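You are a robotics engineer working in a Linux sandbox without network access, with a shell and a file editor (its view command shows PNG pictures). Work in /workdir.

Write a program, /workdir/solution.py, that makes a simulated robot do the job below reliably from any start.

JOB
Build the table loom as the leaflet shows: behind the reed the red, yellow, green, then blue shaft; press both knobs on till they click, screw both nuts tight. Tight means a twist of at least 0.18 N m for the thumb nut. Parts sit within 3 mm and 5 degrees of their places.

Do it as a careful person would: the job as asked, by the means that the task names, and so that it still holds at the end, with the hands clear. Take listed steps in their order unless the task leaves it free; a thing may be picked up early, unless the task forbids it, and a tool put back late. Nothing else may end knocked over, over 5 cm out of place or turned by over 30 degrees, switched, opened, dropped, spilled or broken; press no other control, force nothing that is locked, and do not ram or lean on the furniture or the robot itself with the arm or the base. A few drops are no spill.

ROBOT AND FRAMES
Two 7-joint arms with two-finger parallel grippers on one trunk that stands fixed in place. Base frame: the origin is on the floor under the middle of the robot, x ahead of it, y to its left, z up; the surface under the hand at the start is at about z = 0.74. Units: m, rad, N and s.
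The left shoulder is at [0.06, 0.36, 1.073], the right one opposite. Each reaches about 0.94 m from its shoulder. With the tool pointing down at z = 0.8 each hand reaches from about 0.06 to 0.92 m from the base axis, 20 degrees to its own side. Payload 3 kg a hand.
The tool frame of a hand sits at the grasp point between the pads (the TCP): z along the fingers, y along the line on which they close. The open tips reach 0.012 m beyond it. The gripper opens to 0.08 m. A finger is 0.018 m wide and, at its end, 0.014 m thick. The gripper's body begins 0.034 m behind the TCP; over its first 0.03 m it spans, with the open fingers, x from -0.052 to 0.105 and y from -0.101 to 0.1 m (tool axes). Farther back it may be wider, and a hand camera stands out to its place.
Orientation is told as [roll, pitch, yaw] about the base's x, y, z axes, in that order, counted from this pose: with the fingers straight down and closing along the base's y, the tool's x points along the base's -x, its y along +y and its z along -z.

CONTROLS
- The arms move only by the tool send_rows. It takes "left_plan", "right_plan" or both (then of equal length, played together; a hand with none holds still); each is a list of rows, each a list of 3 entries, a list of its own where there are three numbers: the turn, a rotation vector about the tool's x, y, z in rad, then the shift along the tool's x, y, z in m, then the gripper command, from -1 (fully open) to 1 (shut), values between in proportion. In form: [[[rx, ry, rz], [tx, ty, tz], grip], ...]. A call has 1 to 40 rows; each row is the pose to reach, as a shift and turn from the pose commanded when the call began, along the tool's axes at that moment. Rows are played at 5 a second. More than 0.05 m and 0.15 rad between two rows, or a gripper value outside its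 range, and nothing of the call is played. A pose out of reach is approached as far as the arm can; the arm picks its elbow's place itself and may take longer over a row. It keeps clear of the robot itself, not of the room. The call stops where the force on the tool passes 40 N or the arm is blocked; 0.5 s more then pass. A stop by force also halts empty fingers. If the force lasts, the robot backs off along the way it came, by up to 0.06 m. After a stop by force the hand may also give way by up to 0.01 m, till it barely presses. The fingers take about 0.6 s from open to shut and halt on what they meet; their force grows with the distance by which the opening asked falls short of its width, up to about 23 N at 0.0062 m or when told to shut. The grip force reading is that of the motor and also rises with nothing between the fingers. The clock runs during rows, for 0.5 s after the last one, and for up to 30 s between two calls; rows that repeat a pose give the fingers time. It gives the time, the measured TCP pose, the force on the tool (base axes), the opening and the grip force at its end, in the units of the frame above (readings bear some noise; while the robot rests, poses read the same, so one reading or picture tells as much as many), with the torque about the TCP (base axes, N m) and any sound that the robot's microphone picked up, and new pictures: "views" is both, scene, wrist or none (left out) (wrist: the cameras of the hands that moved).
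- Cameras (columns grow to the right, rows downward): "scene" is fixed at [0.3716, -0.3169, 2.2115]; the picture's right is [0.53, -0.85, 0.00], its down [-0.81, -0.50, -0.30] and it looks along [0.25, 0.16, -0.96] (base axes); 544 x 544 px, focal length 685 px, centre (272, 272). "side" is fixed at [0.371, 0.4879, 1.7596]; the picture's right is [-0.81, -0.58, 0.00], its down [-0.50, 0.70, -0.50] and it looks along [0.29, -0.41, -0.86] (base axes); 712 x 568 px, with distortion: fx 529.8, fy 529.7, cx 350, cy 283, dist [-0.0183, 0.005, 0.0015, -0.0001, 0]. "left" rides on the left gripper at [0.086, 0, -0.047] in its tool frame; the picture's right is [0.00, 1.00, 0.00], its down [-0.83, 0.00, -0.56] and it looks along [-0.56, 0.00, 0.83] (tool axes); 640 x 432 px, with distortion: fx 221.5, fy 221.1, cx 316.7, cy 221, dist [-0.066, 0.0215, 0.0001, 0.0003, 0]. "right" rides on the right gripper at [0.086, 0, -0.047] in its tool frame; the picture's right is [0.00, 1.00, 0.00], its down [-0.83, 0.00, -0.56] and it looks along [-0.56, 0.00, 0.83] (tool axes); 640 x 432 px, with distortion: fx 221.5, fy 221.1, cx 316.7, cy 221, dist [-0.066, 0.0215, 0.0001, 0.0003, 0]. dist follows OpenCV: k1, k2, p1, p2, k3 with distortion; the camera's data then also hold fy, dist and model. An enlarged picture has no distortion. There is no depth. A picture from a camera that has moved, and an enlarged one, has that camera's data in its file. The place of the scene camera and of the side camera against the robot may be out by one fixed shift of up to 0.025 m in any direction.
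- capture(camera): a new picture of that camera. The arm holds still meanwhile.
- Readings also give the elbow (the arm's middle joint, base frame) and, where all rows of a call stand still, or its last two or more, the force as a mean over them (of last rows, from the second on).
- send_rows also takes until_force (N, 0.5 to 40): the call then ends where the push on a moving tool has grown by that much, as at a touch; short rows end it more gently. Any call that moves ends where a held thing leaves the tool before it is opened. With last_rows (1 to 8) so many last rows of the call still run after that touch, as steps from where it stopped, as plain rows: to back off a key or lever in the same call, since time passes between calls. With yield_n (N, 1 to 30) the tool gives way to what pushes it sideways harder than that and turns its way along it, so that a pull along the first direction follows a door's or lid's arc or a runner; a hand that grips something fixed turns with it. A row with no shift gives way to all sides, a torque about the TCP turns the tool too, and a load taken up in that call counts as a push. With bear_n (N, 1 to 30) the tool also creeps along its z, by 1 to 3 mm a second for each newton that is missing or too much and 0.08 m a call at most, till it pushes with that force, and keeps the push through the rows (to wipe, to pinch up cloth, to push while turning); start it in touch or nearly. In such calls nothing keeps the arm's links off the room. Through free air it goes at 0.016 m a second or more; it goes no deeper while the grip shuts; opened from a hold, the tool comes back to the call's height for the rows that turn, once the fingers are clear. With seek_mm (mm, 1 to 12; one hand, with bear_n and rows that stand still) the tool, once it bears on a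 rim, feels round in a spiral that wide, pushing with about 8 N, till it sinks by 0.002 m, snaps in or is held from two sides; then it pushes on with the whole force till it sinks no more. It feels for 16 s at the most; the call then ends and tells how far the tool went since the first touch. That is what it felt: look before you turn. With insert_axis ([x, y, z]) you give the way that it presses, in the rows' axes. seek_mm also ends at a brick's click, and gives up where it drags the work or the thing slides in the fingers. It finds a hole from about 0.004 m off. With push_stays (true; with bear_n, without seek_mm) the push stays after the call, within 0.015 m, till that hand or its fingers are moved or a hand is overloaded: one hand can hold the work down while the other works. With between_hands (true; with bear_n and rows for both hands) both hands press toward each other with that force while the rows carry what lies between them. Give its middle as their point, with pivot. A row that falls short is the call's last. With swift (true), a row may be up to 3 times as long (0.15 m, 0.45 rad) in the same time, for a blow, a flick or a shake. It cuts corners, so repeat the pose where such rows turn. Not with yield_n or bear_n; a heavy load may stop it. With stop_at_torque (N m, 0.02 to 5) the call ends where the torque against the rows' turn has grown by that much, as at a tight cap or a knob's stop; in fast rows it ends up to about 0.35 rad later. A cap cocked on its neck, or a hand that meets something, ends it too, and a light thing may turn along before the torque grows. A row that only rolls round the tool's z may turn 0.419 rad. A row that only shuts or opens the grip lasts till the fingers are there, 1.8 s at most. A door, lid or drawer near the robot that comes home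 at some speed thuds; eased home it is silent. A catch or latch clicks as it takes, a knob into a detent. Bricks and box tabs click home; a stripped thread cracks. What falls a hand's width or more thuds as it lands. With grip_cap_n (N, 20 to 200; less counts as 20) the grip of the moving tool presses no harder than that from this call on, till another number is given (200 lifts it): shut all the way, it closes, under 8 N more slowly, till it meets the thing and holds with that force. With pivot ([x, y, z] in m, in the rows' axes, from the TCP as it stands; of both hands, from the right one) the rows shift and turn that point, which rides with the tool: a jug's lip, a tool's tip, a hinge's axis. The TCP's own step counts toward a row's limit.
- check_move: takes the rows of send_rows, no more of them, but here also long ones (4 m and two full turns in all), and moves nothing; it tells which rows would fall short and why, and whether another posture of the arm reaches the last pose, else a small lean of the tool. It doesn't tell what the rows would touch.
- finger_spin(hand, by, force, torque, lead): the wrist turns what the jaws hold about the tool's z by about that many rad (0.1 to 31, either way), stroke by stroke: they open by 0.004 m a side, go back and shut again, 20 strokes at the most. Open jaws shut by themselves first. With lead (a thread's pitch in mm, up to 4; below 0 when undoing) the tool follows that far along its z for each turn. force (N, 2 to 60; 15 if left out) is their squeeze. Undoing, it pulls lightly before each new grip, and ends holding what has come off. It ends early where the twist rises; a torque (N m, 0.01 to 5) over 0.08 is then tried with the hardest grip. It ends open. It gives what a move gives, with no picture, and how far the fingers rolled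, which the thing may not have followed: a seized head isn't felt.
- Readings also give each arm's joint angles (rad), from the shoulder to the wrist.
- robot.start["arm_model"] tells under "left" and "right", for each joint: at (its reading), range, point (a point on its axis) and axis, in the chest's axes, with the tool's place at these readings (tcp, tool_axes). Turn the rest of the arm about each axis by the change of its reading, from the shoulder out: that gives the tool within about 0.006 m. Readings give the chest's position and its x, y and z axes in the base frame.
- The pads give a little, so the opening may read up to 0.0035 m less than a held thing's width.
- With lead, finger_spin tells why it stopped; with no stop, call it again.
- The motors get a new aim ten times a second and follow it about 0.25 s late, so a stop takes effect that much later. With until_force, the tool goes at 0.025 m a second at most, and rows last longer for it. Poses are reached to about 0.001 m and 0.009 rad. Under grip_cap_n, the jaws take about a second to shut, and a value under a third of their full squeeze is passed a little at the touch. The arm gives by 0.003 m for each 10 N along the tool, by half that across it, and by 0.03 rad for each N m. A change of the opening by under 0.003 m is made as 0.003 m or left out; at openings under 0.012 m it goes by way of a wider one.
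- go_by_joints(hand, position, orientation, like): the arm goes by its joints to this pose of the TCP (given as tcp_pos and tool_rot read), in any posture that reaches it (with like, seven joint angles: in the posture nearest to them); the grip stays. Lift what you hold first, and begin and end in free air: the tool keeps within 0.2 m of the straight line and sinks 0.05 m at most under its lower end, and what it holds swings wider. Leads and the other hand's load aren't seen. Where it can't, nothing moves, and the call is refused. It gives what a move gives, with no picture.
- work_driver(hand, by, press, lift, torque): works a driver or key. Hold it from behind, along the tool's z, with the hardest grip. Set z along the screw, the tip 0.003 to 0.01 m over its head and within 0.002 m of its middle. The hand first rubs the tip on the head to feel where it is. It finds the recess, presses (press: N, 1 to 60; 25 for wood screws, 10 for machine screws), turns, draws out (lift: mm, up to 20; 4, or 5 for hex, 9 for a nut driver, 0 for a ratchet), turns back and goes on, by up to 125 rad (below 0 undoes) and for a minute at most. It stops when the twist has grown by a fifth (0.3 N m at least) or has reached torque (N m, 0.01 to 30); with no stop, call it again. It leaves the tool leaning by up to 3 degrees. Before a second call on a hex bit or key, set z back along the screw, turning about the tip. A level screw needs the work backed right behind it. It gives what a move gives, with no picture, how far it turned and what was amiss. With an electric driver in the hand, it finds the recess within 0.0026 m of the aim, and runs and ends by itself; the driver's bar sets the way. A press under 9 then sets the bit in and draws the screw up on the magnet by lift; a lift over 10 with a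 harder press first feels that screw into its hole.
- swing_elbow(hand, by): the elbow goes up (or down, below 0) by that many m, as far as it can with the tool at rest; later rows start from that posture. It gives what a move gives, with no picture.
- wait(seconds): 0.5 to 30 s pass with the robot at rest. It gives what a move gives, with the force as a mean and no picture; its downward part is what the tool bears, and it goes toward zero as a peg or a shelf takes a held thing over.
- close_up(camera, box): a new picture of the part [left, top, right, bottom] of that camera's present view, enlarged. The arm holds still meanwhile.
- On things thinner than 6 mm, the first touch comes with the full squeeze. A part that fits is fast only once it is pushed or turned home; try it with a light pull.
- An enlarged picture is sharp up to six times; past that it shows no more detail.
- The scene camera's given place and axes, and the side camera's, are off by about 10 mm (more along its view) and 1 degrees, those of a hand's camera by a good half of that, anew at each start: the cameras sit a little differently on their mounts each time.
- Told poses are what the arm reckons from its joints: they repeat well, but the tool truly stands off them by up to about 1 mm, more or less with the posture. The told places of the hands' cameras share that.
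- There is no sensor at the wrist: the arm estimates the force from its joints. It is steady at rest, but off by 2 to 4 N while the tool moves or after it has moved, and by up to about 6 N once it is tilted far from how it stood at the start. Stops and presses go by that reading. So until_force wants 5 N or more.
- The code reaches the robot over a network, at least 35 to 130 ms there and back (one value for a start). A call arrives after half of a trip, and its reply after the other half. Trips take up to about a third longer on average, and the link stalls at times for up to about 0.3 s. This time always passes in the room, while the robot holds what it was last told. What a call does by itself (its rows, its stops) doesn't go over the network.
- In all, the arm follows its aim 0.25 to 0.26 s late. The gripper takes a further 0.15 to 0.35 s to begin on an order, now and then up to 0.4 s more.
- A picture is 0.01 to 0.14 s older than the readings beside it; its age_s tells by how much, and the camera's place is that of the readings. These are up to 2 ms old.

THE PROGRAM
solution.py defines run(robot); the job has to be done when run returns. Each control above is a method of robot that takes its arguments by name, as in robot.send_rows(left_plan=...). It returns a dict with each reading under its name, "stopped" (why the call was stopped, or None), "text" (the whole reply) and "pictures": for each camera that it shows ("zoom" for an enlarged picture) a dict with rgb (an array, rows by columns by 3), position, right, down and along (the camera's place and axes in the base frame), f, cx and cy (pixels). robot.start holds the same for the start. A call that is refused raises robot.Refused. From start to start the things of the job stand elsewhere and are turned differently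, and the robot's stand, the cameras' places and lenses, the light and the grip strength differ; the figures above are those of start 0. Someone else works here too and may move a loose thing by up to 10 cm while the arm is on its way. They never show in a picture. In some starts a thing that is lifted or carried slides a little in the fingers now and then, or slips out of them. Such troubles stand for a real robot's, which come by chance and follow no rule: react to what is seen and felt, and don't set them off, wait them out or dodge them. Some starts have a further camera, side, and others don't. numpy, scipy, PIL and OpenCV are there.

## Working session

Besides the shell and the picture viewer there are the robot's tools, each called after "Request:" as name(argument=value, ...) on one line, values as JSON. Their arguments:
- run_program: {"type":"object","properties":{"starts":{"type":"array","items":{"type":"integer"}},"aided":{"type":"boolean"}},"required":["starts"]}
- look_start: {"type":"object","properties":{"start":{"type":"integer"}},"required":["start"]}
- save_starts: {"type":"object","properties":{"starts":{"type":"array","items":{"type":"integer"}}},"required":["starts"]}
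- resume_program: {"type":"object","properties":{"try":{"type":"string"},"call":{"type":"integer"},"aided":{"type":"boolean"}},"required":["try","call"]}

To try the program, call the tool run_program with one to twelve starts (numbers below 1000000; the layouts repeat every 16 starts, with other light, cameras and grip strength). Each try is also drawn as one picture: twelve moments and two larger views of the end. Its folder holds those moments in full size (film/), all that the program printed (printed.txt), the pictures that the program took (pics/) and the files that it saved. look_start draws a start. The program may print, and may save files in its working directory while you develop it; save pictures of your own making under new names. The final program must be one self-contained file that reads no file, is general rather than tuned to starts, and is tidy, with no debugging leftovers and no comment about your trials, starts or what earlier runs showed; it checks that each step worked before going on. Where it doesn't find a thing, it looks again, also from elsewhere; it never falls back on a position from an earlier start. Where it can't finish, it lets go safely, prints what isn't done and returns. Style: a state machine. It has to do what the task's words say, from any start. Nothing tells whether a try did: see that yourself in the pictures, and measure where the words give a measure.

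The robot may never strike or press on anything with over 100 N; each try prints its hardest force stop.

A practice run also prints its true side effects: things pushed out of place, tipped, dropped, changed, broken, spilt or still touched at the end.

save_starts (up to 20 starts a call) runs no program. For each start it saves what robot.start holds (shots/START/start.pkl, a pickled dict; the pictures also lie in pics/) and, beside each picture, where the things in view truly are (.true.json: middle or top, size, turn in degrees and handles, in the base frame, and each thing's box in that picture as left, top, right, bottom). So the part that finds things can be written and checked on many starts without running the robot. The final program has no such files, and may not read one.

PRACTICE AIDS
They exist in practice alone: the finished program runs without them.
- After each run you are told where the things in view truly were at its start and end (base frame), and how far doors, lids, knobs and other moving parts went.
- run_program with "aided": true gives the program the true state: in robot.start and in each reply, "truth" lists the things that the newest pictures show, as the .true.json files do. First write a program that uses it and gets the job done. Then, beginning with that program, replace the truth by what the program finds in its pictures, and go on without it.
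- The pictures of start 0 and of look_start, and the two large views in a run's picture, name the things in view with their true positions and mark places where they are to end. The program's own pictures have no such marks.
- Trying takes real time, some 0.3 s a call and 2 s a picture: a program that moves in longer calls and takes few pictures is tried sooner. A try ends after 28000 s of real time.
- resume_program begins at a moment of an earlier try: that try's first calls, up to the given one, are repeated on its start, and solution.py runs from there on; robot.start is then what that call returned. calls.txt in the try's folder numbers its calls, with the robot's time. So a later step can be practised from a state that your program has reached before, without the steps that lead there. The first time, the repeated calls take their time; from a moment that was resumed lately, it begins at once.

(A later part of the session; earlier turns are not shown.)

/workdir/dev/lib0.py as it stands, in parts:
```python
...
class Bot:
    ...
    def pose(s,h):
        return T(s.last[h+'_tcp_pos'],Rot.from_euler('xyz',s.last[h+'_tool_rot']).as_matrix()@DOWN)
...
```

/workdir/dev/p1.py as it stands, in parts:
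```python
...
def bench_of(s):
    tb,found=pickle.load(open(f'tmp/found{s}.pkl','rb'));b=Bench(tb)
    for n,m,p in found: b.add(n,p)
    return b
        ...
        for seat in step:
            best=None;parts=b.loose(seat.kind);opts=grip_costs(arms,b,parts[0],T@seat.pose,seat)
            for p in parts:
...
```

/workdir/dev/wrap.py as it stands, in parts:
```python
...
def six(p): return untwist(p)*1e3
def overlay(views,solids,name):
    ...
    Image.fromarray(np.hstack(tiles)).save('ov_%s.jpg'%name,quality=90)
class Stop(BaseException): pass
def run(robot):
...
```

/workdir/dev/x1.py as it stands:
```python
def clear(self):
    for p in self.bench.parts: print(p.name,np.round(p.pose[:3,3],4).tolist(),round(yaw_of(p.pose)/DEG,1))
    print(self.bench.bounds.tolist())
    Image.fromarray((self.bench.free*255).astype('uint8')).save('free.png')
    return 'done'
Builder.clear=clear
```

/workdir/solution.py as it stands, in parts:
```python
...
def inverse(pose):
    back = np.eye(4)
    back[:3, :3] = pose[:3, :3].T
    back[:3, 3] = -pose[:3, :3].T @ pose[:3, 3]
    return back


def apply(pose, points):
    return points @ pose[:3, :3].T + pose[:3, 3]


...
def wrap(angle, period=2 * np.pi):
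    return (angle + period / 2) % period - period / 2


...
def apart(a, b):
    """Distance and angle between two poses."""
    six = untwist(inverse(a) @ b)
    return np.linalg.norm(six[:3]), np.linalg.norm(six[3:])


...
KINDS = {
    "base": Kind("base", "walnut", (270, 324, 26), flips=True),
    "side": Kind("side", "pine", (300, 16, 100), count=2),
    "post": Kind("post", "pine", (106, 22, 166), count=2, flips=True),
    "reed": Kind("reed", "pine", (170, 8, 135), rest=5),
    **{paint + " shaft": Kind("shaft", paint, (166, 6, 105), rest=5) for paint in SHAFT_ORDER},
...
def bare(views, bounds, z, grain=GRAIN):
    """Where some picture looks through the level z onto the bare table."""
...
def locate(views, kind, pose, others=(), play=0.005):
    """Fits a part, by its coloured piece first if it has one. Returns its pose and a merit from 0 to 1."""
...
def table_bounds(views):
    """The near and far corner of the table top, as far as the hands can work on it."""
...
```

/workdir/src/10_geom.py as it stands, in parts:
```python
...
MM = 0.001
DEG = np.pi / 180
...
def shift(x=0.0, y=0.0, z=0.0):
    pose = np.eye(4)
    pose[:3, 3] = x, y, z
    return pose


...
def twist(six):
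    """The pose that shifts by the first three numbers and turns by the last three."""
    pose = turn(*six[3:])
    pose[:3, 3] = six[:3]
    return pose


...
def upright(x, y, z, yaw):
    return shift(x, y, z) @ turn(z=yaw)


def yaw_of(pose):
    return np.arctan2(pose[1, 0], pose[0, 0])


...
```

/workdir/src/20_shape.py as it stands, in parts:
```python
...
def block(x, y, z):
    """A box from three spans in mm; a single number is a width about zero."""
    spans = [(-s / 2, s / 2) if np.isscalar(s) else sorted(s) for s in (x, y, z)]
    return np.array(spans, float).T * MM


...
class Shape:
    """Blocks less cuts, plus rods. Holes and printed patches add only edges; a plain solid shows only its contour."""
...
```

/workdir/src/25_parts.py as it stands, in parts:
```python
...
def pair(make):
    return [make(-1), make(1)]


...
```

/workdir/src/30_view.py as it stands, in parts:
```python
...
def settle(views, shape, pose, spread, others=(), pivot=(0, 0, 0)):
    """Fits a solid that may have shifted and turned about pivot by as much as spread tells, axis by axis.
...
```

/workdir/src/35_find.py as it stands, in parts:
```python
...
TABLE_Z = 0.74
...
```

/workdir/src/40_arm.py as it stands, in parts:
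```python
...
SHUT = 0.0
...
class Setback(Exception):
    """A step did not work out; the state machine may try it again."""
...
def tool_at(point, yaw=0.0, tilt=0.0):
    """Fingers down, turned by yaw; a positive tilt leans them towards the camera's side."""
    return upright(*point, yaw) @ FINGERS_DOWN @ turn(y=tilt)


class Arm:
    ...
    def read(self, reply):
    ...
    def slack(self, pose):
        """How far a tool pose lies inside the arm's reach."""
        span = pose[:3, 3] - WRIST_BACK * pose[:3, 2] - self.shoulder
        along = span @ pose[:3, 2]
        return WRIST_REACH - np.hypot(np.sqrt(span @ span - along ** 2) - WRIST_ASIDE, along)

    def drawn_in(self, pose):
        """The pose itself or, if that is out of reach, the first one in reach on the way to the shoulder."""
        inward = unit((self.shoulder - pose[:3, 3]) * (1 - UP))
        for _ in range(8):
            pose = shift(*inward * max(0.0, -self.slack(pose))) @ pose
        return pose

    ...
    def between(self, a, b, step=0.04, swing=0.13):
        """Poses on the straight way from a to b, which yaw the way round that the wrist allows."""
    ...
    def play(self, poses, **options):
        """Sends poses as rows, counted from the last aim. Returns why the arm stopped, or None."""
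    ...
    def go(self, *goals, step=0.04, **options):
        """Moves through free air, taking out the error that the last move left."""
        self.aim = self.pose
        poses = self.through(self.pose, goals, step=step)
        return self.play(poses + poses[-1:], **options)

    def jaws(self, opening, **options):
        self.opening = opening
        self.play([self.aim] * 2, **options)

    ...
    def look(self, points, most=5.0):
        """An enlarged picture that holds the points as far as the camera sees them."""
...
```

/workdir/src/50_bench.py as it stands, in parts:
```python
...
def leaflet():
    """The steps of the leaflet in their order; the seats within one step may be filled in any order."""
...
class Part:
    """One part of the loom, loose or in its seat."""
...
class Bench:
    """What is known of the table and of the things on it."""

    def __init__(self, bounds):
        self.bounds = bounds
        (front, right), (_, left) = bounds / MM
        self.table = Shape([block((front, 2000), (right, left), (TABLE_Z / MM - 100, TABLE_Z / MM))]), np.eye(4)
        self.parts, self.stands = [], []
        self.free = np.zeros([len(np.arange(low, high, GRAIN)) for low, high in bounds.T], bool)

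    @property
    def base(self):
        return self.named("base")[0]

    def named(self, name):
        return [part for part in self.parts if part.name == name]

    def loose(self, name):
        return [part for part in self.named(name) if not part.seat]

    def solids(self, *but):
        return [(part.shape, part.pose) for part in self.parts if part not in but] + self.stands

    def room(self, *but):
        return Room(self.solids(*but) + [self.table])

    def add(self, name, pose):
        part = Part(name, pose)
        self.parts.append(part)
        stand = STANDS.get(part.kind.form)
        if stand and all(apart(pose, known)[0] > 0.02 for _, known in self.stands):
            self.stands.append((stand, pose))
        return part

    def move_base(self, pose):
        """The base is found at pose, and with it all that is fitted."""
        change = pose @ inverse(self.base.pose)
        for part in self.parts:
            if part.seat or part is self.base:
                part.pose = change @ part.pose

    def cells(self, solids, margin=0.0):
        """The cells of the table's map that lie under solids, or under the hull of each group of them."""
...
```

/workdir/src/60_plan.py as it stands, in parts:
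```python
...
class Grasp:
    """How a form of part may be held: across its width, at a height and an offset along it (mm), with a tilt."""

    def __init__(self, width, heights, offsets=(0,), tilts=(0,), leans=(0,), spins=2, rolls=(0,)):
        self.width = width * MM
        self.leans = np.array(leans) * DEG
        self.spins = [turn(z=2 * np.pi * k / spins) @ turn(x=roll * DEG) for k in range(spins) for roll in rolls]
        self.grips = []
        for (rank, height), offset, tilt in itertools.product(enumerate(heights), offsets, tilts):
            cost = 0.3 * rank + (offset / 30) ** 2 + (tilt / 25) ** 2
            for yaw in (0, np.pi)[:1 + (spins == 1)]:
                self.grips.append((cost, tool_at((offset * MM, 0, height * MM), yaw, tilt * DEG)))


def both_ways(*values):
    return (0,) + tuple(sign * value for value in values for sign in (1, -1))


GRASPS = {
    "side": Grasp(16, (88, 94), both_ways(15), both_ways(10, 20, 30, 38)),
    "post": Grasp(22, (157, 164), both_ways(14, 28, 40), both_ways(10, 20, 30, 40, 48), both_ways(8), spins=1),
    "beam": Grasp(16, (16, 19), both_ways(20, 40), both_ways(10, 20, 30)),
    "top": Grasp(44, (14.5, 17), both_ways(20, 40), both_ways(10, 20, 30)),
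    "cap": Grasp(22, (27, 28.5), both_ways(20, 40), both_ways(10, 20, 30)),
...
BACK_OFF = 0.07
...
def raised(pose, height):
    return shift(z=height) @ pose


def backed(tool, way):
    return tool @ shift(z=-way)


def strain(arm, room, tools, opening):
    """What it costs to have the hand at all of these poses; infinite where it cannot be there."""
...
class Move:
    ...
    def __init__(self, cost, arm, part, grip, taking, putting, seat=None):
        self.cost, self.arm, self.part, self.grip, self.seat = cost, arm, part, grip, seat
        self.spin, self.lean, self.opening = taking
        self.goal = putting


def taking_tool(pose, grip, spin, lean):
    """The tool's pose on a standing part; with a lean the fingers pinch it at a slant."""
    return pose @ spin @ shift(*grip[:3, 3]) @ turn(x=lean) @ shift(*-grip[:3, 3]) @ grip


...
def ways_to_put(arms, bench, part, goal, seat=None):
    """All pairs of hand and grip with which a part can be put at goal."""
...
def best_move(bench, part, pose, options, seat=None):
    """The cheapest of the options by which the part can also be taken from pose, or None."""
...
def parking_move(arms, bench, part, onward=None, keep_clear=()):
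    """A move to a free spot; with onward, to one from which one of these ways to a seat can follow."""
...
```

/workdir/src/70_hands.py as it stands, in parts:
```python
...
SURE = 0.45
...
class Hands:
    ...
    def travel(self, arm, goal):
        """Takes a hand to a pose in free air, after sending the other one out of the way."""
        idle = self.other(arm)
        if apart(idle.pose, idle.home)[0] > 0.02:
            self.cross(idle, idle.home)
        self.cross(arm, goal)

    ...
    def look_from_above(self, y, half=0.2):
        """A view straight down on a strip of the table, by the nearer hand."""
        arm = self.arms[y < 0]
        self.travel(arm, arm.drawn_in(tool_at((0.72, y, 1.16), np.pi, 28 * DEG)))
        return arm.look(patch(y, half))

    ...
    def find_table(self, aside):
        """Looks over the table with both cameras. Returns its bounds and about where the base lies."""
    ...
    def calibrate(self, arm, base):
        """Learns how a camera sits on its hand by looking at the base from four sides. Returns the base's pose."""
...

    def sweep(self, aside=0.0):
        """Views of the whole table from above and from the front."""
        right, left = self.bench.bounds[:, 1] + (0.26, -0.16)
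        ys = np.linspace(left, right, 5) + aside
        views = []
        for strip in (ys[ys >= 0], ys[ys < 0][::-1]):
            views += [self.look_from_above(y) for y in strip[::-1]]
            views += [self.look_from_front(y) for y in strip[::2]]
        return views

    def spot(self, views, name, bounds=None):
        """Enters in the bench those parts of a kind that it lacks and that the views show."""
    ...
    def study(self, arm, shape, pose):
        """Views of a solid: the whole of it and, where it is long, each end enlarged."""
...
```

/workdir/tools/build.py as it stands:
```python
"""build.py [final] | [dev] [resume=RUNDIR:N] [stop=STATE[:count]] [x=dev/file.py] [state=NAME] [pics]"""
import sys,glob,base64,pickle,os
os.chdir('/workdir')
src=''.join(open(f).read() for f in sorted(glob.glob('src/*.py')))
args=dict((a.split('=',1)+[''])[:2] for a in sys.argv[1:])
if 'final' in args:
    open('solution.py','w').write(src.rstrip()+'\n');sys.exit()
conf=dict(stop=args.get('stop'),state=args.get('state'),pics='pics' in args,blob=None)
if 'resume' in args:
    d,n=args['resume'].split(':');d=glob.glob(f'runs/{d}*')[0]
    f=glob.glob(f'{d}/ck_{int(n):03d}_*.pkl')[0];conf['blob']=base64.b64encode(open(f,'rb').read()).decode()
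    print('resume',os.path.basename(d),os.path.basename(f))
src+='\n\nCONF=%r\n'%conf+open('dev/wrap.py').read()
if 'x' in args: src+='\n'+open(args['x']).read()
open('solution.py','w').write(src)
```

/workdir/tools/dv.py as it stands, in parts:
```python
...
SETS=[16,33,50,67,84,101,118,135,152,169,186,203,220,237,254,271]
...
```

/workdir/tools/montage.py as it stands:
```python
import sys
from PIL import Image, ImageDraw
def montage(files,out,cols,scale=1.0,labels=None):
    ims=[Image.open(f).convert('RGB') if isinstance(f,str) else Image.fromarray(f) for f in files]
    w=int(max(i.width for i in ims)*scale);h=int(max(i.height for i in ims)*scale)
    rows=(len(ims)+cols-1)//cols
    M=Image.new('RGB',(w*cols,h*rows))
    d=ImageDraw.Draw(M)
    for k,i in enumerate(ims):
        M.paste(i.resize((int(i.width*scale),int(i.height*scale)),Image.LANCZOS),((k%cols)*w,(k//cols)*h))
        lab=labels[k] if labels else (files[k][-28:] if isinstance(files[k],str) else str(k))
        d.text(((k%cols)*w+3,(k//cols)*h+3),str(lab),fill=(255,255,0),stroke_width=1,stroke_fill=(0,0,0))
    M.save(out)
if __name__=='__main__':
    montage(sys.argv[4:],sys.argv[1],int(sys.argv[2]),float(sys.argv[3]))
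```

View /workdir/start0/pics/000_scene.png

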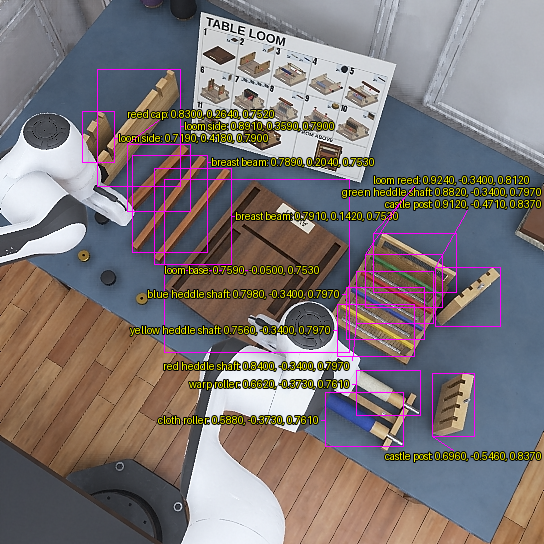

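```bash
cd /workdir && sed -i 's/self.arms\[y < 0\]/self.arms[int(y < 0)]/' src/70_hands.py && sed -i 's/grip_costs/ways_to_put/' dev/p1.py && python tools/build.py x=dev/x1.py && cat > dev/p2.py <<'E'
import sys;sys.path.insert(0,'dev')
from p1 import *
for s in SETS:
    b=bench_of(s);B=b.base.pose;res=[]
    for arm in arms:
        for side in(-1,1):
            for yaw in(0,np.pi):
                for tilt in(0,8,-8,15,-15,20,-20):
                    t=B@tool_at((0.087*side,0.014,0.0255),yaw,tilt*DEG)
                    c=strain(arm,b.room(),[t,backed(t,0.03)],0.07)
                    res.append((c+(tilt/15)**2,arm.name[0],side,round(yaw),tilt,round(arm.slack(t)*1e3)))
    res.sort();print(s,B[:2,3].round(3),round(yaw_of(B)/DEG,1),'yc %.3f'%b.named('reed')[0].pose[1,3],b.bounds[0].round(3),res[0],max(r[-1] for r in res))
E
python dev/p2.py
```

```text
16 [ 0.76 -0.05] 84.4 yc -0.340 [ 0.516 -0.74 ] (np.float64(0.9125760235629594), 'r', -1, 0, 0, 81) 102
33 [ 0.785 -0.063] -92.5 yc -0.340 [ 0.516 -0.744] (np.float64(2.75379930674117), 'r', 1, 3, 8, 22) 47
50 [ 0.786 -0.146] -88.7 yc -0.441 [ 0.516 -0.844] (np.float64(1.018400557737693), 'r', 1, 3, 0, 43) 48
67 [ 0.824 -0.114] -81.5 yc -0.390 [ 0.512 -0.792] (inf, 'l', -1, 0, -20, -27) -10
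84 [ 0.817 -0.155] -85.4 yc -0.440 [ 0.516 -0.844] (np.float64(2.030453998865453), 'r', 1, 3, 0, 9) 10
101 [ 0.733 -0.093] -91.6 yc -0.391 [ 0.516 -0.792] (np.float64(0.9096987318372046), 'r', 1, 3, 0, 87) 100
118 [ 0.795 -0.118] -97.3 yc -0.392 [ 0.516 -0.792] (inf, 'l', -1, 0, -20, -42) 58
135 [0.738 0.03 ] -88.6 yc -0.241 [ 0.516 -0.64 ] (np.float64(0.9323621715870275), 'l', -1, 0, 0, 64) 82
152 [0.741 0.022] -88.7 yc -0.240 [ 0.516 -0.64 ] (np.float64(0.9447505382165247), 'l', -1, 0, 0, 58) 77
169 [ 0.782 -0.1  ] -90.0 yc -0.391 [ 0.516 -0.792] (np.float64(1.041801480516536), 'r', 1, 3, 0, 40) 50
186 [ 0.774 -0.046] 83.1 yc -0.340 [ 0.516 -0.744] (np.float64(0.9238384894357795), 'r', -1, 0, 0, 69) 91
203 [ 0.8   -0.065] -96.6 yc -0.342 [ 0.516 -0.74 ] (inf, 'l', -1, 0, -20, -25) 43
220 [0.75 0.01] -94.0 yc -0.290 [ 0.516 -0.692] (np.float64(1.020183088247281), 'r', 1, 3, 0, 43) 66
237 [ 0.81  -0.044] -95.0 yc -0.340 [ 0.516 -0.74 ] (np.float64(2.2917530869623453), 'r', 1, 3, 0, 5) 25
254 [ 0.805 -0.059] -99.3 yc -0.340 [ 0.516 -0.74 ] (np.float64(3.443696606685416), 'r', 1, 3, 8, 8) 43
271 [ 0.754 -0.081] -91.7 yc -0.340 [ 0.516 -0.74 ] (np.float64(2.648448809725039), 'l', -1, 0, 0, 2) 78
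```

Request:
run_program(starts=[1])

```text
start 1: the program crashed; ended at 84 s after 45 calls; force stops 0; side effects: none; picture: runs/014_start1/film.png
truly, at the start (base frame, m): loom base middle [0.784, -0.063, 0.753], turned -92.0 degrees; loom side middle [0.788, 0.372, 0.79], turned -92.0 degrees; breast beam middle [0.839, 0.122, 0.753], turned -175.0 degrees; castle post middle [0.906, -0.457, 0.837], turned -95.0 degrees; loom side middle [0.737, 0.483, 0.79], turned -85.0 degrees; breast beam middle [0.759, 0.174, 0.753], turned 4.0 degrees; castle post middle [0.867, -0.557, 0.837], turned -68.0 degrees; cloth roller middle [0.588, -0.373, 0.761], turned 0.0 degrees; warp roller middle [0.662, -0.373, 0.761], turned 180.0 degrees; red heddle shaft middle [0.84, -0.34, 0.797], turned -90.0 degrees; yellow heddle shaft middle [0.756, -0.34, 0.797], turned -90.0 degrees; green heddle shaft middle [0.882, -0.34, 0.797], turned -90.0 degrees; blue heddle shaft middle [0.798, -0.34, 0.797], turned -90.0 degrees; loom reed middle [0.924, -0.34, 0.812], turned -90.0 degrees; reed cap middle [0.813, 0.244, 0.752], turned -2.0 degrees; castle top middle [0.83, 0.307, 0.748], turned -4.0 degrees
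truly, at the end (base frame, m): loom base middle [0.784, -0.063, 0.753], turned -92.0 degrees; loom side middle [0.788, 0.372, 0.79], turned -92.0 degrees; breast beam middle [0.839, 0.122, 0.753], turned -175.0 degrees; castle post middle [0.906, -0.457, 0.837], turned -95.0 degrees; loom side middle [0.737, 0.483, 0.79], turned -85.0 degrees; breast beam middle [0.759, 0.174, 0.753], turned 4.0 degrees; castle post middle [0.867, -0.557, 0.837], turned -68.0 degrees; cloth roller middle [0.588, -0.373, 0.761], turned 0.0 degrees; warp roller middle [0.662, -0.373, 0.761], turned 180.0 degrees; red heddle shaft middle [0.84, -0.34, 0.797], turned -90.0 degrees; yellow heddle shaft middle [0.756, -0.34, 0.797], turned -90.0 degrees; green heddle shaft middle [0.882, -0.34, 0.797], turned -90.0 degrees; blue heddle shaft middle [0.798, -0.34, 0.797], turned -90.0 degrees; loom reed middle [0.924, -0.34, 0.812], turned -90.0 degrees; reed cap middle [0.813, 0.244, 0.752], turned -2.0 degrees; castle top middle [0.83, 0.307, 0.748], turned -4.0 degrees
[1] survey c0 t0 
Traceback (most recent call last):
  File "solution.py", line 1380, in run
    try: b.run(state)
         ~~~~~^^^^^^^
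  File "solution.py", line 1305, in run
    state = getattr(self, state)()
  File "solution.py", line 1375, in g
    return f(self)
  File "solution.py", line 1300, in survey
    bench.free = bare(views, bench.bounds, TABLE_Z) | bench.cells([[solid] for solid in bench.solids()], 0.025)
                 ~~~~~~~~~~~~~~~~~~~~~~~~~~~~~~~~~~~^~~~~~~~~~~~~~~~~~~~~~~~~~~~~~~~~~~~~~~~~~~~~~~~~~~~~~~~~~~
ValueError: operands could not be broadcast together with shapes (240,682) (242,682)
```

```bash
cd /workdir && python - <<'E'
import re
p='src/60_plan.py';s=open(p).read()
s=s.replace('''    def __init__(self, width, heights, offsets=(0,), tilts=(0,), leans=(0,), spins=2, rolls=(0,)):''','''    def __init__(self, width, heights, offsets=(0,), tilts=(0,), leans=(0,), spins=2, rolls=(0,), places=(shift(),)):''')
s=s.replace('''            for yaw in (0, np.pi)[:1 + (spins == 1)]:
                self.grips.append((cost, tool_at((offset * MM, 0, height * MM), yaw, tilt * DEG)))''','''            for place, yaw in itertools.product(places, (0, np.pi)[:1 + (spins == 1)]):
                self.grips.append((cost, place @ tool_at((offset * MM, 0, height * MM), yaw, tilt * DEG)))''')
s=s.replace('''GRASPS = {
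''','''GRASPS = {
    "base": Grasp(36.6, (25.5, 28), both_ways(18, 32), both_ways(10, 20, 30), spins=1,
                  places=pair(lambda s: upright(0.1167 * s, 0.014, 0, 90 * DEG))),
''')
open(p,'w').write(s)
p='src/50_bench.py';s=open(p).read()
s=s.replace('''    def __init__(self, bounds):
        self.bounds = bounds
        (front, right), (_, left) = bounds / MM
        self.table = Shape([block((front, 2000), (right, left), (TABLE_Z / MM - 100, TABLE_Z / MM))]), np.eye(4)
        self.parts, self.stands = [], []
''','''    def __init__(self, bounds, base):
        self.bounds = bounds
        (front, right), (_, left) = bounds / MM
        self.table = Shape([block((front, 2000), (right, left), (TABLE_Z / MM - 100, TABLE_Z / MM))]), np.eye(4)
        self.base = Part("base", base)
        self.parts, self.stands = [self.base], []
''').replace('''    @property
    def base(self):
        return self.named("base")[0]

''','')
open(p,'w').write(s)
p='dev/p1.py';s=open(p).read()
s=s.replace("b=Bench(tb)\n    for n,m,p in found: b.add(n,p)","b=Bench(tb,found[0][2])\n    for n,m,p in found[1:]: b.add(n,p)")
open(p,'w').write(s)
E
cat > dev/p2.py <<'E'
import sys;sys.path.insert(0,'dev')
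from p1 import *
for s in SETS:
    b=bench_of(s);B=b.base.pose;yc=b.named('reed')[0].pose[1,3]
    T=upright(0.61,yc+0.29,0.74,np.sign(yaw_of(B))*np.pi/2)
    swept=b.cells([[(b.base.shape,B),(b.base.shape,T)]],0.008)
    for p in [p for p in b.parts if p is not b.base and (b.cells([[(p.shape,p.pose)]])&swept).any()]: b.parts.remove(p)
    m=best_move(b,b.base,B,ways_to_put(arms,b,b.base,T))
    print(s,B[:2,3].round(3),round(yaw_of(B)/DEG,1),m and (m.arm.name,round(m.cost,1),(m.grip[:3,3]*1e3).round(),round(np.arccos(-m.grip[2,2])/DEG),round(m.opening*1e3,1)))
E
python dev/p2.py; for xb in 0.68 0.645; do echo $xb; OMP_NUM_THREADS=1 python dev/p1.py $xb 0.29 0 1 2 7 > tmp/p_$xb.txt & done; wait; cat tmp/p_0.68.txt tmp/p_0.645.txt
```

```text
16 [ 0.76 -0.05] 84.4 ('right', np.float64(0.6), array([-117.,   14.,   26.]), 0, np.float64(43.6))
33 [ 0.785 -0.063] -92.5 ('left', np.float64(1.6), array([-117.,   14.,   28.]), 10, np.float64(43.6))
50 [ 0.786 -0.146] -88.7 ('right', np.float64(1.7), array([-117.,   -4.,   28.]), 10, np.float64(43.6))
67 [ 0.824 -0.114] -81.5 ('right', np.float64(2.5), array([-117.,   -4.,   28.]), 20, np.float64(43.6))
84 [ 0.817 -0.155] -85.4 ('right', np.float64(2.1), array([-117.,   -4.,   28.]), 10, np.float64(43.6))
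101 [ 0.733 -0.093] -91.6 ('left', np.float64(0.9), array([-117.,   14.,   26.]), 0, np.float64(43.6))
118 [ 0.795 -0.118] -97.3 ('left', np.float64(2.6), array([-117.,   -4.,   28.]), 20, np.float64(43.6))
135 [0.738 0.03 ] -88.6 ('left', np.float64(0.6), array([-117.,   14.,   26.]), 0, np.float64(43.6))
152 [0.741 0.022] -88.7 ('left', np.float64(0.6), array([-117.,   14.,   26.]), 0, np.float64(43.6))
169 [ 0.782 -0.1  ] -90.0 ('left', np.float64(1.7), array([-117.,   -4.,   28.]), 10, np.float64(43.6))
186 [ 0.774 -0.046] 83.1 ('left', np.float64(0.9), array([117.,  14.,  26.]), 0, np.float64(43.6))
203 [ 0.8   -0.065] -96.6 ('left', np.float64(2.1), array([-117.,   -4.,   28.]), 10, np.float64(43.6))
220 [0.75 0.01] -94.0 ('left', np.float64(0.7), array([-117.,   14.,   26.]), 0, np.float64(43.6))
237 [ 0.81  -0.044] -95.0 ('left', np.float64(2.1), array([-117.,   -4.,   28.]), 10, np.float64(43.6))
254 [ 0.805 -0.059] -99.3 ('left', np.float64(2.3), array([-117.,   -4.,   28.]), 20, np.float64(43.6))
271 [ 0.754 -0.081] -91.7 ('left', np.float64(1.2), array([-117.,   -4.,   26.]), 0, np.float64(43.6))
0.68
0.645
16 10s yc-0.34 rev inway: warpR:R2.9(t0 o0) clothknob:L5.3(t45 o0) warpknob:L4.7(t40 o0) frontbeam:RELAY green:R4.5(t0 o-12 l-8) rightnut:RELAY reed:R8.6(t0 o0 l-20) reedcap:L2.6(t0 o-20)
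33 8s yc-0.34  inway:knob,knob clothknob:R4.8(t40 o0) warpknob:NOPUT frontbeam:L3.0(t0 o40) backbeam:RELAY leftpost:R3.4(t-10 o0 l-8) green:R4.5(t0 o-12 l-8) reed:R8.6(t0 o0 l-20)
50 8s yc-0.44  inway: rightside:RELAY clothknob:R4.7(t40 o0) warpknob:NOPUT backbeam:R4.9(t-20 o-20) frontbeam:RELAY green:R4.9(t0 o-12 l-8) castletop:L2.7(t-10 o-20) rightnut:RELAY reed:R9.0(t0 o0 l-20)
135 8s yc-0.24  inway: warpR:R2.6(t0 o0) clothknob:RELAY warpknob:NOPUT backbeam:L2.8(t-10 o-20) frontbeam:RELAY leftpost:R3.2(t0 o28 l-8) green:R5.1(t0 o-12 l-8) blue:R3.0(t-10 o-12) reed:R10.9(t0 o0 l-24)
16 11s yc-0.34 rev inway: warpR:R2.9(t0 o0) clothknob:L5.3(t45 o0) warpknob:L4.7(t40 o0) frontbeam:L3.1(t-10 o-20) backbeam:RELAY green:R4.5(t0 o-12 l-8) rightnut:RELAY reed:R8.6(t0 o0 l-20)
33 9s yc-0.34  inway:knob,knob clothknob:R4.8(t40 o0) warpknob:NOPUT backbeam:L4.7(t-10 o-20) frontbeam:L3.3(t0 o-20) green:R4.5(t0 o-12 l-8) reed:R8.6(t0 o0 l-20)
50 9s yc-0.44  inway: rightside:L3.9(t-20 o-15) clothknob:R4.7(t40 o0) warpknob:NOPUT backbeam:R4.8(t-20 o-20) frontbeam:RELAY green:R4.9(t0 o-12 l-8) rightnut:RELAY reed:R9.0(t0 o0 l-20)
135 9s yc-0.24  inway: clothknob:RELAY warpknob:NOPUT frontbeam:L3.4(t0 o20) green:R4.8(t0 o-12 l-8) reed:R10.9(t0 o0 l-24)
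```

```bash
cd /workdir && python - <<'E'
p='src/70_hands.py';s=open(p).read()
s=s.replace('''    def sweep(self, aside=0.0):
        """Views of the whole table from above and from the front."""
        right, left = self.bench.bounds[:, 1] + (0.26, -0.16)''','''    def sweep(self, bounds, aside=0.0):
        """Views of the whole table from above and from the front."""
        right, left = bounds[:, 1] + (0.26, -0.16)''')
open(p,'w').write(s)
E
cat > src/90_machine.py <<'E'
# ---------------------------------------------------------------- the state machine

class Builder(Hands):
    """Each state is a method that does one step, checks it and returns the name of the next state."""

    STATES = ("survey", "choose", "sight", "take", "draw", "carry", "park", "insert")

    def __init__(self, robot):
        super().__init__(robot)
        self.steps = leaflet()
        self.move = None
        self.surveys = 0

    def survey(self):
        aside, self.surveys = (0, 0.12, -0.12)[self.surveys % 3], self.surveys + 1
        bounds, base = self.find_table(aside)
        if base is None:
            raise Setback("the base is not in sight")
        for arm in self.arms[::-1]:
            base = self.calibrate(arm, base)
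        views = self.sweep(bounds)
        bounds[0, 0] = table_bounds(views)[0, 0]
        self.bench = bench = Bench(bounds, base)
        for name in KINDS:
            self.spot(views, name)
        bench.free = bare(views, bounds, TABLE_Z) | bench.cells([[solid] for solid in bench.solids()], 0.025)
        return "choose"

    def choose(self):
        bench = self.bench
        seats = next(filter(None, ([seat for seat in step if not seat.part] for step in self.steps)), None)
        if not seats:
            return "inspect"
        self.move = setting_up(self.arms, bench) or next_move(self.arms, bench, seats)
        return "sight"

    def sight(self):
        move, bench = self.move, self.bench
        arm, part = move.arm, move.part
        arm.opening = move.opening
        self.travel(arm, arm.drawn_in(backed(move.tool(), BACK_OFF)))
        views = self.study(arm, part.shape, part.pose)
        pose, merit = locate(views, part.kind, part.pose, bench.solids(part))
        note("sight", merit, inverse(part.pose) @ pose, views, [(part.shape, pose)])
        if merit < SURE:
            raise Setback(f"the {part.name} is not where it was")
        part.pose = pose
        return "take"

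    def take(self):
        move = self.move
        arm, part, tool = move.arm, move.part, move.tool()
        near = backed(tool, 0.028)
        arm.go(near, step=0.02)
        if arm.close_in(tool):
            raise Setback(f"the fingers met something on their way to the {part.name}")
        arm.jaws(SHUT)
        note("take", arm.width * 1e3, inverse(tool) @ arm.pose)
        if abs(arm.width - GRASPS[part.kind.form].width) > 0.0025:
            raise Setback(f"the {part.name} is not between the fingers")
        arm.load, arm.held = part, inverse(move.spin @ move.grip)
        return "draw" if part is self.bench.base else "carry"

    def draw(self):
        arm, base = self.move.arm, self.bench.base
        arm.held = inverse(arm.pose) @ base.pose
        stopped = arm.go(self.move.goal @ inverse(arm.held), step=0.008, until_force=25)
        note("draw", arm.width * 1e3, stopped, arm.force)
        base.pose = arm.pose @ arm.held
        self.let_go(arm, self.move.opening)
        views = self.study(arm, base.shape, base.pose)
        pose, merit = locate(views, base.kind, base.pose, self.bench.solids(base), 0.012)
        note("base", merit, inverse(self.move.goal) @ pose, views, [(base.shape, pose)])
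        base.pose = pose
        return "choose"

    def let_go(self, arm, opening):
        arm.jaws(opening)
        arm.load = None
        arm.go(arm.drawn_in(backed(arm.pose, BACK_OFF)), step=0.015)

    def carry(self):
        move = self.move
        arm, part = move.arm, move.part
        arm.go(raised(arm.pose, 0.025), step=0.008)
        way = (move.seat.depth if move.seat else 0) + 0.012
        self.travel(arm, move.goal @ shift(z=way) @ move.grip)
        note("carry", arm.width * 1e3)
        return "insert" if move.seat else "park"

    def park(self):
        move = self.move
        arm, part = move.arm, move.part
        arm.close_in(move.goal @ move.grip)
        part.pose = move.goal
        self.let_go(arm, move.opening)
        return "choose"

    def run(self, state="survey"):
        while state != "done":
            state = getattr(self, state)()


def run(robot):
    Builder(robot).run()
E
python - <<'E'
p='/workdir/src/60_plan.py';s=open(p).read()
s=s.replace('''        self.goal = putting

''','''        self.goal = putting

    def tool(self):
        return taking_tool(self.part.pose, self.grip, self.spin, self.lean)

''')
s=s.rstrip()+'''


def setting_up(arms, bench):
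    """The next move towards having the base where the hands reach all of the loom; None once it is there."""
    base, goal = bench.base, bench.workplace()
    distance, angle = apart(base.pose, goal)
    if any(part.seat for part in bench.parts) or (distance < 0.015 and angle < 3 * DEG):
        return None
    way = [[(base.shape, base.pose), (base.shape, goal)]]
    swept = bench.cells(way, 0.008)
    for part in bench.parts:
        if part is not base and (bench.cells([[(part.shape, part.pose)]]) & swept).any():
            return parking_move(arms, bench, part, keep_clear=way)
    return best_move(bench, base, base.pose, ways_to_put(arms, bench, base, goal))


def next_move(arms, bench, seats):
    """A move for one of the seats: for the hardest one that a part can go to directly, else to a spot on the way."""
    direct, relays = [], []
    for seat in seats:
        parts = bench.loose(seat.kind)
        options = ways_to_put(arms, bench, parts[0], bench.base.pose @ seat.pose, seat)
        moves = list(filter(None, (best_move(bench, part, part.pose, options, seat) for part in parts)))
        direct += sorted(moves, key=lambda move: move.cost)[:1]
        relays += [(part, options) for part in parts if options]
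    if direct:
        return max(direct, key=lambda move: move.cost)
    for part, options in relays:
        move = parking_move(arms, bench, part, options)
        if move:
            return move
    raise Setback(f"no hand can bring the {seats[0].name} to its place")


'''
open(p,'w').write(s)
p='/workdir/src/50_bench.py';s=open(p).read()
s=s.replace('''    def move_base(''','''    def workplace(self):
        """Where the base is to stand: square at the table's front, beside the stands."""
        yaw = np.sign(yaw_of(self.base.pose)) * np.pi / 2
        beside = max(apply(pose, shape.corners)[:, 1].max() for shape, pose in self.stands)
        return upright(self.bounds[0, 0] + 0.095, beside + 0.19, TABLE_Z, yaw)

    def move_base(''')
open(p,'w').write(s)
p='/workdir/src/40_arm.py';s=open(p).read()
s=s.replace('''    def jaws(self''','''    def close_in(self, goal, force=10):
        """Goes the last way to a pose slowly. Returns why it stopped short, or None."""
        return self.play(self.between(self.aim, goal, step=0.005) + [goal], until_force=force)

    def jaws(self''')
open(p,'w').write(s)
p='/workdir/dev/wrap.py';s=open(p).read()
s=s.replace('''class Stop(''','''def note(tag,*a):
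    a=list(a);out=[]
    if len(a)>=2 and isinstance(a[-2],list) and a[-2] and isinstance(a[-2][0],View):
        overlay(a[-2],a[-1],'%03d_%s'%(P.calls,tag));a=a[:-2]
    for x in a:
        if isinstance(x,np.ndarray) and x.shape==(4,4): x=six(x)
        out.append('%.2f'%x if isinstance(x,float) else str(x))
    print('  ',tag,*out)
class Stop(''')
open(p,'w').write(s)
p='/workdir/tools/build.py';s=open(p).read()
s=s.replace("if 'final' in args:\n","if 'final' in args:\n    import re;src=re.sub(r'(?m)^ *note\\(.*\\n','',src)\n")
open(p,'w').write(s)
E
python tools/build.py stop=insert && python -c "import ast;ast.parse(open('solution.py').read())"
```

```text
(no output)
```

Request:
run_program(starts=[1])

```text
start 1: the program ran to its end; ended at 215 s after 103 calls; force stops 0; side effects: loom side1 is still touched; picture: runs/015_start1/film.png
truly, at the start (base frame, m): loom base middle [0.784, -0.063, 0.753], turned -92.0 degrees; loom side middle [0.788, 0.372, 0.79], turned -92.0 degrees; breast beam middle [0.839, 0.122, 0.753], turned -175.0 degrees; castle post middle [0.906, -0.457, 0.837], turned -95.0 degrees; loom side middle [0.737, 0.483, 0.79], turned -85.0 degrees; breast beam middle [0.759, 0.174, 0.753], turned 4.0 degrees; castle post middle [0.867, -0.557, 0.837], turned -68.0 degrees; cloth roller middle [0.588, -0.373, 0.761], turned 0.0 degrees; warp roller middle [0.662, -0.373, 0.761], turned 180.0 degrees; red heddle shaft middle [0.84, -0.34, 0.797], turned -90.0 degrees; yellow heddle shaft middle [0.756, -0.34, 0.797], turned -90.0 degrees; green heddle shaft middle [0.882, -0.34, 0.797], turned -90.0 degrees; blue heddle shaft middle [0.798, -0.34, 0.797], turned -90.0 degrees; loom reed middle [0.924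, -0.34, 0.812], turned -90.0 degrees; reed cap middle [0.813, 0.244, 0.752], turned -2.0 degrees; castle top middle [0.83, 0.307, 0.748], turned -4.0 degrees
truly, at the end (base frame, m): loom base middle [0.612, -0.057, 0.752], turned -90.0 degrees; loom side middle [0.788, 0.372, 0.79], turned -92.0 degrees; breast beam middle [0.839, 0.122, 0.753], turned -175.0 degrees; castle post middle [0.906, -0.457, 0.837], turned -95.0 degrees; loom side middle [0.613, -0.17, 0.824], turned -90.0 degrees; breast beam middle [0.759, 0.174, 0.753], turned 4.0 degrees; castle post middle [0.867, -0.557, 0.837], turned -68.0 degrees; cloth roller middle [0.588, -0.373, 0.761], turned 0.0 degrees; warp roller middle [0.662, -0.373, 0.761], turned -180.0 degrees; red heddle shaft middle [0.84, -0.34, 0.797], turned -90.0 degrees; yellow heddle shaft middle [0.756, -0.34, 0.797], turned -90.0 degrees; green heddle shaft middle [0.882, -0.34, 0.797], turned -90.0 degrees; blue heddle shaft middle [0.798, -0.34, 0.797], turned -90.0 degrees; loom reed middle [0.924, -0.34, 0.812], turned -90.0 degrees; reed cap middle [0.813, 0.244, 0.752], turned -2.0 degrees; castle top middle [0.83, 0.307, 0.748], turned -4.0 degrees
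[1] survey c0 t0 
[2] choose c45 t81 
[3] sight c45 t81 park knob l
   sight 0.78 [-0.6  0.3 -0.4  0.   0.  -0. ]
[4] take c48 t117 
   take 32.90 [ 0.   0.4 -0.6 -0.1 -7.  -3.8]
[5] carry c51 t123 
   carry 32.50
[6] park c53 t127 
[7] choose c56 t132 
[8] sight c56 t132 park knob l
   sight 0.75 [-0.1  0.3 -0.1  0.  -0.   0. ]
[9] take c58 t138 
   take 32.90 [ 0.2  0.7 -0.3 -5.  -3.  -0. ]
[10] carry c61 t143 
   carry 32.90
[11] park c63 t148 
[12] choose c66 t153 
[13] sight c66 t153 park base l
   sight 0.92 [-0.2 -0.6  0.3 -0.5 -0.1  0.3]
[14] take c70 t157 
   take 36.70 [-0.6  0.  -0.  -0.5  5.  -1.2]
[15] draw c73 t163 
   draw 37.40 None [ 3.9  0.9 -0.3]
   base 0.71 [-2.4 14.4 -0.4  9.2  4.5 63.3]
[16] choose c79 t174 
[17] sight c79 t174 park base r
   sight 0.95 [-0.   6.7  0.1 -7.4 -4.1  2.6]
[18] take c84 t183 
   take 36.70 [-0.3 -0.2 -0.3 -1.9 -5.  -0.1]
[19] draw c87 t188 
   draw 36.70 None [ 2.3 -2.1  1.5]
   base 0.79 [ 0.8  3.1 -1.2  1.1  1.6 -4.9]
[20] choose c93 t194 
[21] sight c93 t194 right side l
   sight 0.79 [-0.  -0.5 -0.3 -0.1  0.4  2.7]
[22] take c98 t201 
   take 16.10 [ 0.2  0.3 -0.1  6.  -4.4 -3.6]
[23] carry c101 t206 
   carry 16.10
STOP at 24 insert call 103
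```

```bash
cd /workdir && ls runs/015_start1 && tail -5 runs/015_start1/calls.txt && cat > dev/x2.py <<'E'
def insert(self):
    move=self.move;arm,part,bench=move.arm,move.part,self.bench;base=bench.base
    pts=apply(base.pose,base.shape.corners)
    V=[arm.look(pts)]+self.study(arm,part.shape,move.goal)
    held=arm.pose@arm.held
    B,m=settle(V,base.shape,base.pose,np.array([.004,.004,.001,.002,.002,.02]),[(part.shape,held)])
    H,m2=settle(V,part.shape,held,np.array([.003,.001,.003,.003,.03,.01]),[],pivot=inverse(arm.held)[:3,3])
    note('fit',m,inverse(base.pose)@B,m2,inverse(held)@H,V[:3],[(base.shape,B),(part.shape,H)])
    note('fit2',V[3:],[(base.shape,B),(part.shape,H)])
    for v in V:
        b,m=settle([v],base.shape,B,np.array([.002,.002,.001,.002,.002,.01]),[(part.shape,held)]);note('single',m,inverse(B)@b)
    other=self.other(arm)
    return 'done'
Builder.insert=insert
E
python tools/build.py resume=015:24 x=dev/x2.py
```

```text
calls.txt
ck_001_survey_call0.pkl
ck_002_choose_call45.pkl
ck_003_sight_call45.pkl
ck_004_take_call48.pkl
ck_005_carry_call51.pkl
ck_006_park_call53.pkl
ck_007_choose_call56.pkl
ck_008_sight_call56.pkl
ck_009_take_call58.pkl
ck_010_carry_call61.pkl
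ck_011_park_call63.pkl
ck_012_choose_call66.pkl
ck_013_sight_call66.pkl
ck_014_take_call70.pkl
ck_015_draw_call73.pkl
ck_016_choose_call79.pkl
ck_017_sight_call79.pkl
ck_018_take_call84.pkl
ck_019_draw_call87.pkl
ck_020_choose_call93.pkl
ck_021_sight_call93.pkl
ck_022_take_call98.pkl
ck_023_carry_call101.pkl
ck_024_insert_call103.pkl
film
film.png
ov_048_sight.jpg
ov_058_sight.jpg
ov_070_sight.jpg
ov_079_base.jpg
ov_084_sight.jpg
ov_093_base.jpg
ov_098_sight.jpg
pics
printed.txt
solution.py
99 203.1 s send_rows
100 205.1 s send_rows
101 206.5 s send_rows
102 208.2 s send_rows
103 214.4 s send_rows
resume 015_start1 ck_024_insert_call103.pkl
```

Request:
resume_program(try="015_start1", call=103)

```text
start 1: the program ran to its end; ended at 215 s after 4 calls; force stops 0; side effects: loom side1 is still touched; picture: runs/016_start1/film.png
truly, at the start (base frame, m): loom base middle [0.784, -0.063, 0.753], turned -92.0 degrees; loom side middle [0.788, 0.372, 0.79], turned -92.0 degrees; breast beam middle [0.839, 0.122, 0.753], turned -175.0 degrees; castle post middle [0.906, -0.457, 0.837], turned -95.0 degrees; loom side middle [0.737, 0.483, 0.79], turned -85.0 degrees; breast beam middle [0.759, 0.174, 0.753], turned 4.0 degrees; castle post middle [0.867, -0.557, 0.837], turned -68.0 degrees; cloth roller middle [0.588, -0.373, 0.761], turned 0.0 degrees; warp roller middle [0.662, -0.373, 0.761], turned 180.0 degrees; red heddle shaft middle [0.84, -0.34, 0.797], turned -90.0 degrees; yellow heddle shaft middle [0.756, -0.34, 0.797], turned -90.0 degrees; green heddle shaft middle [0.882, -0.34, 0.797], turned -90.0 degrees; blue heddle shaft middle [0.798, -0.34, 0.797], turned -90.0 degrees; loom reed middle [0.924, -0.34, 0.812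], turned -90.0 degrees; reed cap middle [0.813, 0.244, 0.752], turned -2.0 degrees; castle top middle [0.83, 0.307, 0.748], turned -4.0 degrees
truly, at the end (base frame, m): loom base middle [0.612, -0.057, 0.752], turned -90.0 degrees; loom side middle [0.788, 0.372, 0.79], turned -92.0 degrees; breast beam middle [0.839, 0.122, 0.753], turned -175.0 degrees; castle post middle [0.906, -0.457, 0.837], turned -95.0 degrees; loom side middle [0.613, -0.17, 0.824], turned -90.0 degrees; breast beam middle [0.759, 0.174, 0.753], turned 4.0 degrees; castle post middle [0.867, -0.557, 0.837], turned -68.0 degrees; cloth roller middle [0.588, -0.373, 0.761], turned 0.0 degrees; warp roller middle [0.662, -0.373, 0.761], turned -180.0 degrees; red heddle shaft middle [0.84, -0.34, 0.797], turned -90.0 degrees; yellow heddle shaft middle [0.756, -0.34, 0.797], turned -90.0 degrees; green heddle shaft middle [0.882, -0.34, 0.797], turned -90.0 degrees; blue heddle shaft middle [0.798, -0.34, 0.797], turned -90.0 degrees; loom reed middle [0.924, -0.34, 0.812], turned -90.0 degrees; reed cap middle [0.813, 0.244, 0.752], turned -2.0 degrees; castle top middle [0.83, 0.307, 0.748], turned -4.0 degrees
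[24] insert c103 t0 
   fit 0.93 [ 0.3 -2.5 -0.1  4.  -0.8 -2. ] 0.98 [ 0.3  0.2 -0.4  0.  -2.  -2.8]
   fit2
   single 0.92 [-0.2  0.1 -0.2  1.3 -0.2 -0.3]
   single 0.93 [-0.2  0.1 -0.2  0.8 -0.4  0. ]
   single 0.83 [-0.3 -0.  -0.1  0.   0.   0. ]
   single 0.50 [ 0.   0.3  0.1  0.1 -0.   0.4]
```

```bash
cd /workdir && cat runs/016_start1/calls.txt | tail -6; python tools/montage.py tmp/m.jpg 1 1.0 $(ls runs/016_start1/ov_*)
```

```text
102 208.2 s send_rows
103 214.4 s send_rows
104 214.6 s close_up
105 214.7 s close_up
106 214.9 s close_up
107 215.0 s close_up
```

View /workdir/tmp/m.jpg

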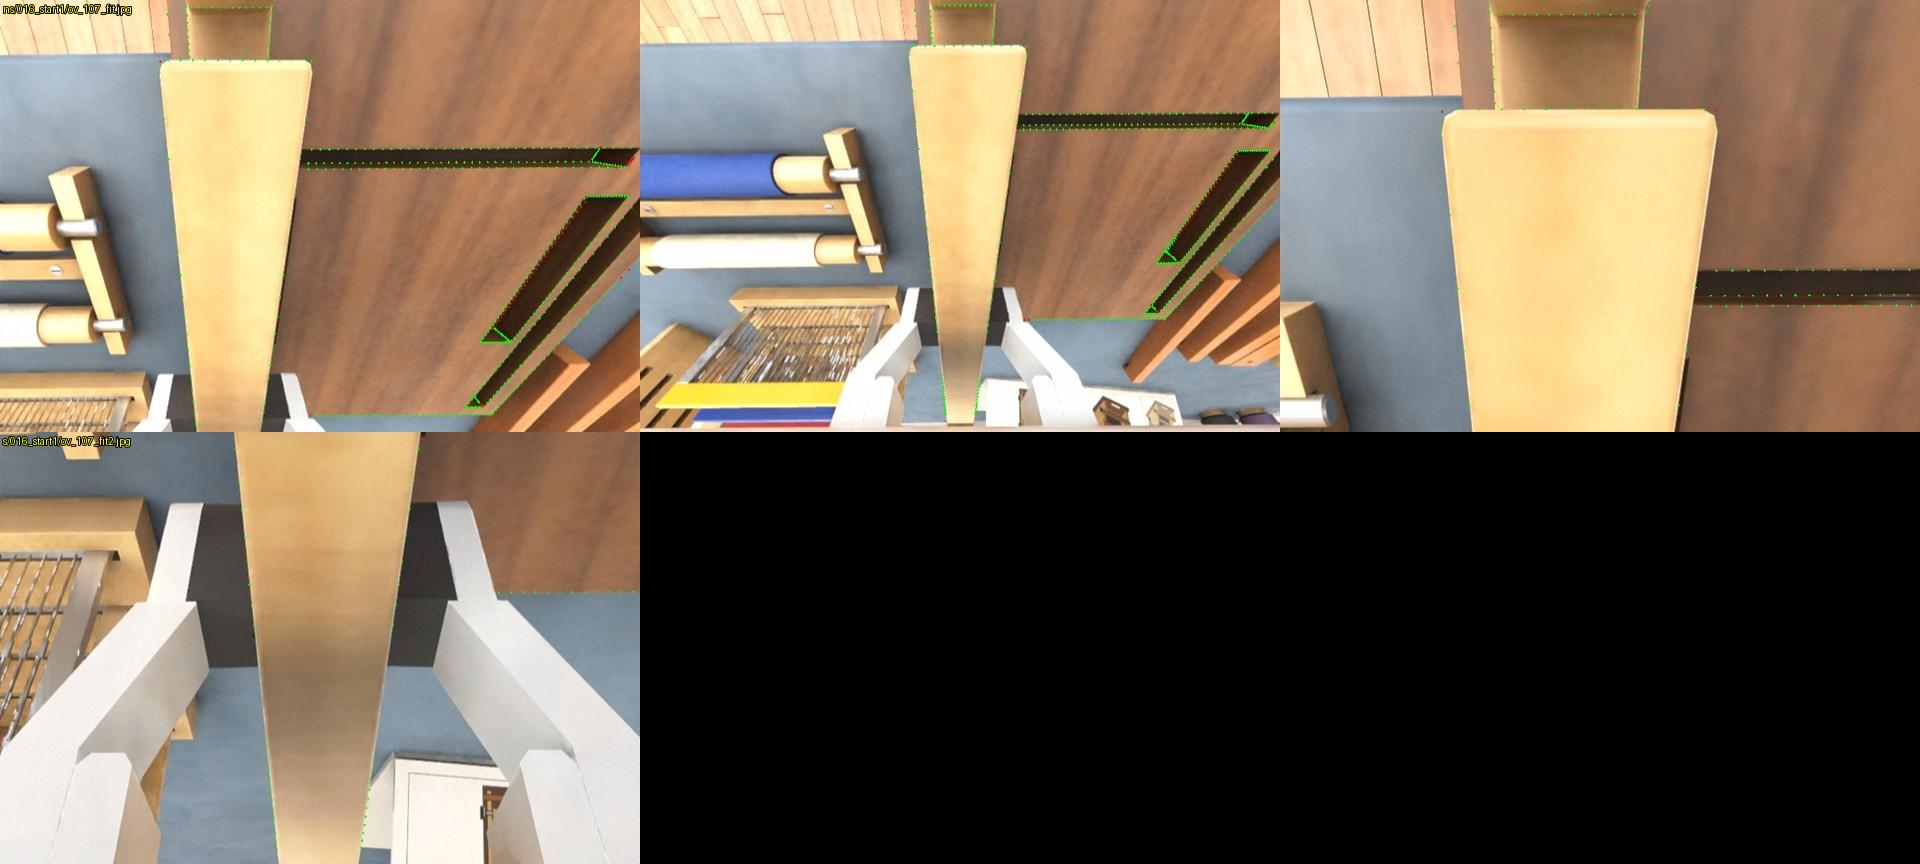

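```bash
cd /workdir && cat > dev/x2.py <<'E'
def insert(self):
    move=self.move;arm,part,bench=move.arm,move.part,self.bench;base=bench.base
    T0=arm.pose;rng=np.random.default_rng(0)
    def err(T): return inverse(T)@arm.pose
    for trial in range(2):
        T=T0@twist(rng.normal(size=6)*[.002,.002,.001,.005,.005,.005])
        print('A');arm.play([T,T]);note('',err(T))
        for k in range(5):
            a=arm.aim@inverse(err(T));arm.play([a,a]);note('',err(T))
    for amp,n in((1,8),(1,14),(2,14),(2,24)):
      print('B',amp,n)
      for trial in range(3):
        T=T0@twist(rng.normal(size=6)*[.002,.002,.001,.005,.005,.005])
        d=np.array([.002,.002,.001,.015,.015,.015])*amp
        arm.play([T@twist(d*(1-k/n)*(-1)**(k//2)) for k in range(n)]+[T,T]);note('',err(T))
    for trial in range(2):
        T=T0@twist(rng.normal(size=6)*[.002,.002,.001,.005,.005,.005]);c=np.eye(4)
        d=np.array([.004,.004,-.008,.02,.02,.02]);print('C')
        for k in range(3):
            arm.play([T@c@twist(d*s) for s in(1,1,.6,.3,0,0)]);note('',err(T));c=c@inverse(err(T))
    return 'done'
Builder.insert=insert
E
python tools/build.py resume=015:24 x=dev/x2.py
```

```text
resume 015_start1 ck_024_insert_call103.pkl
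```

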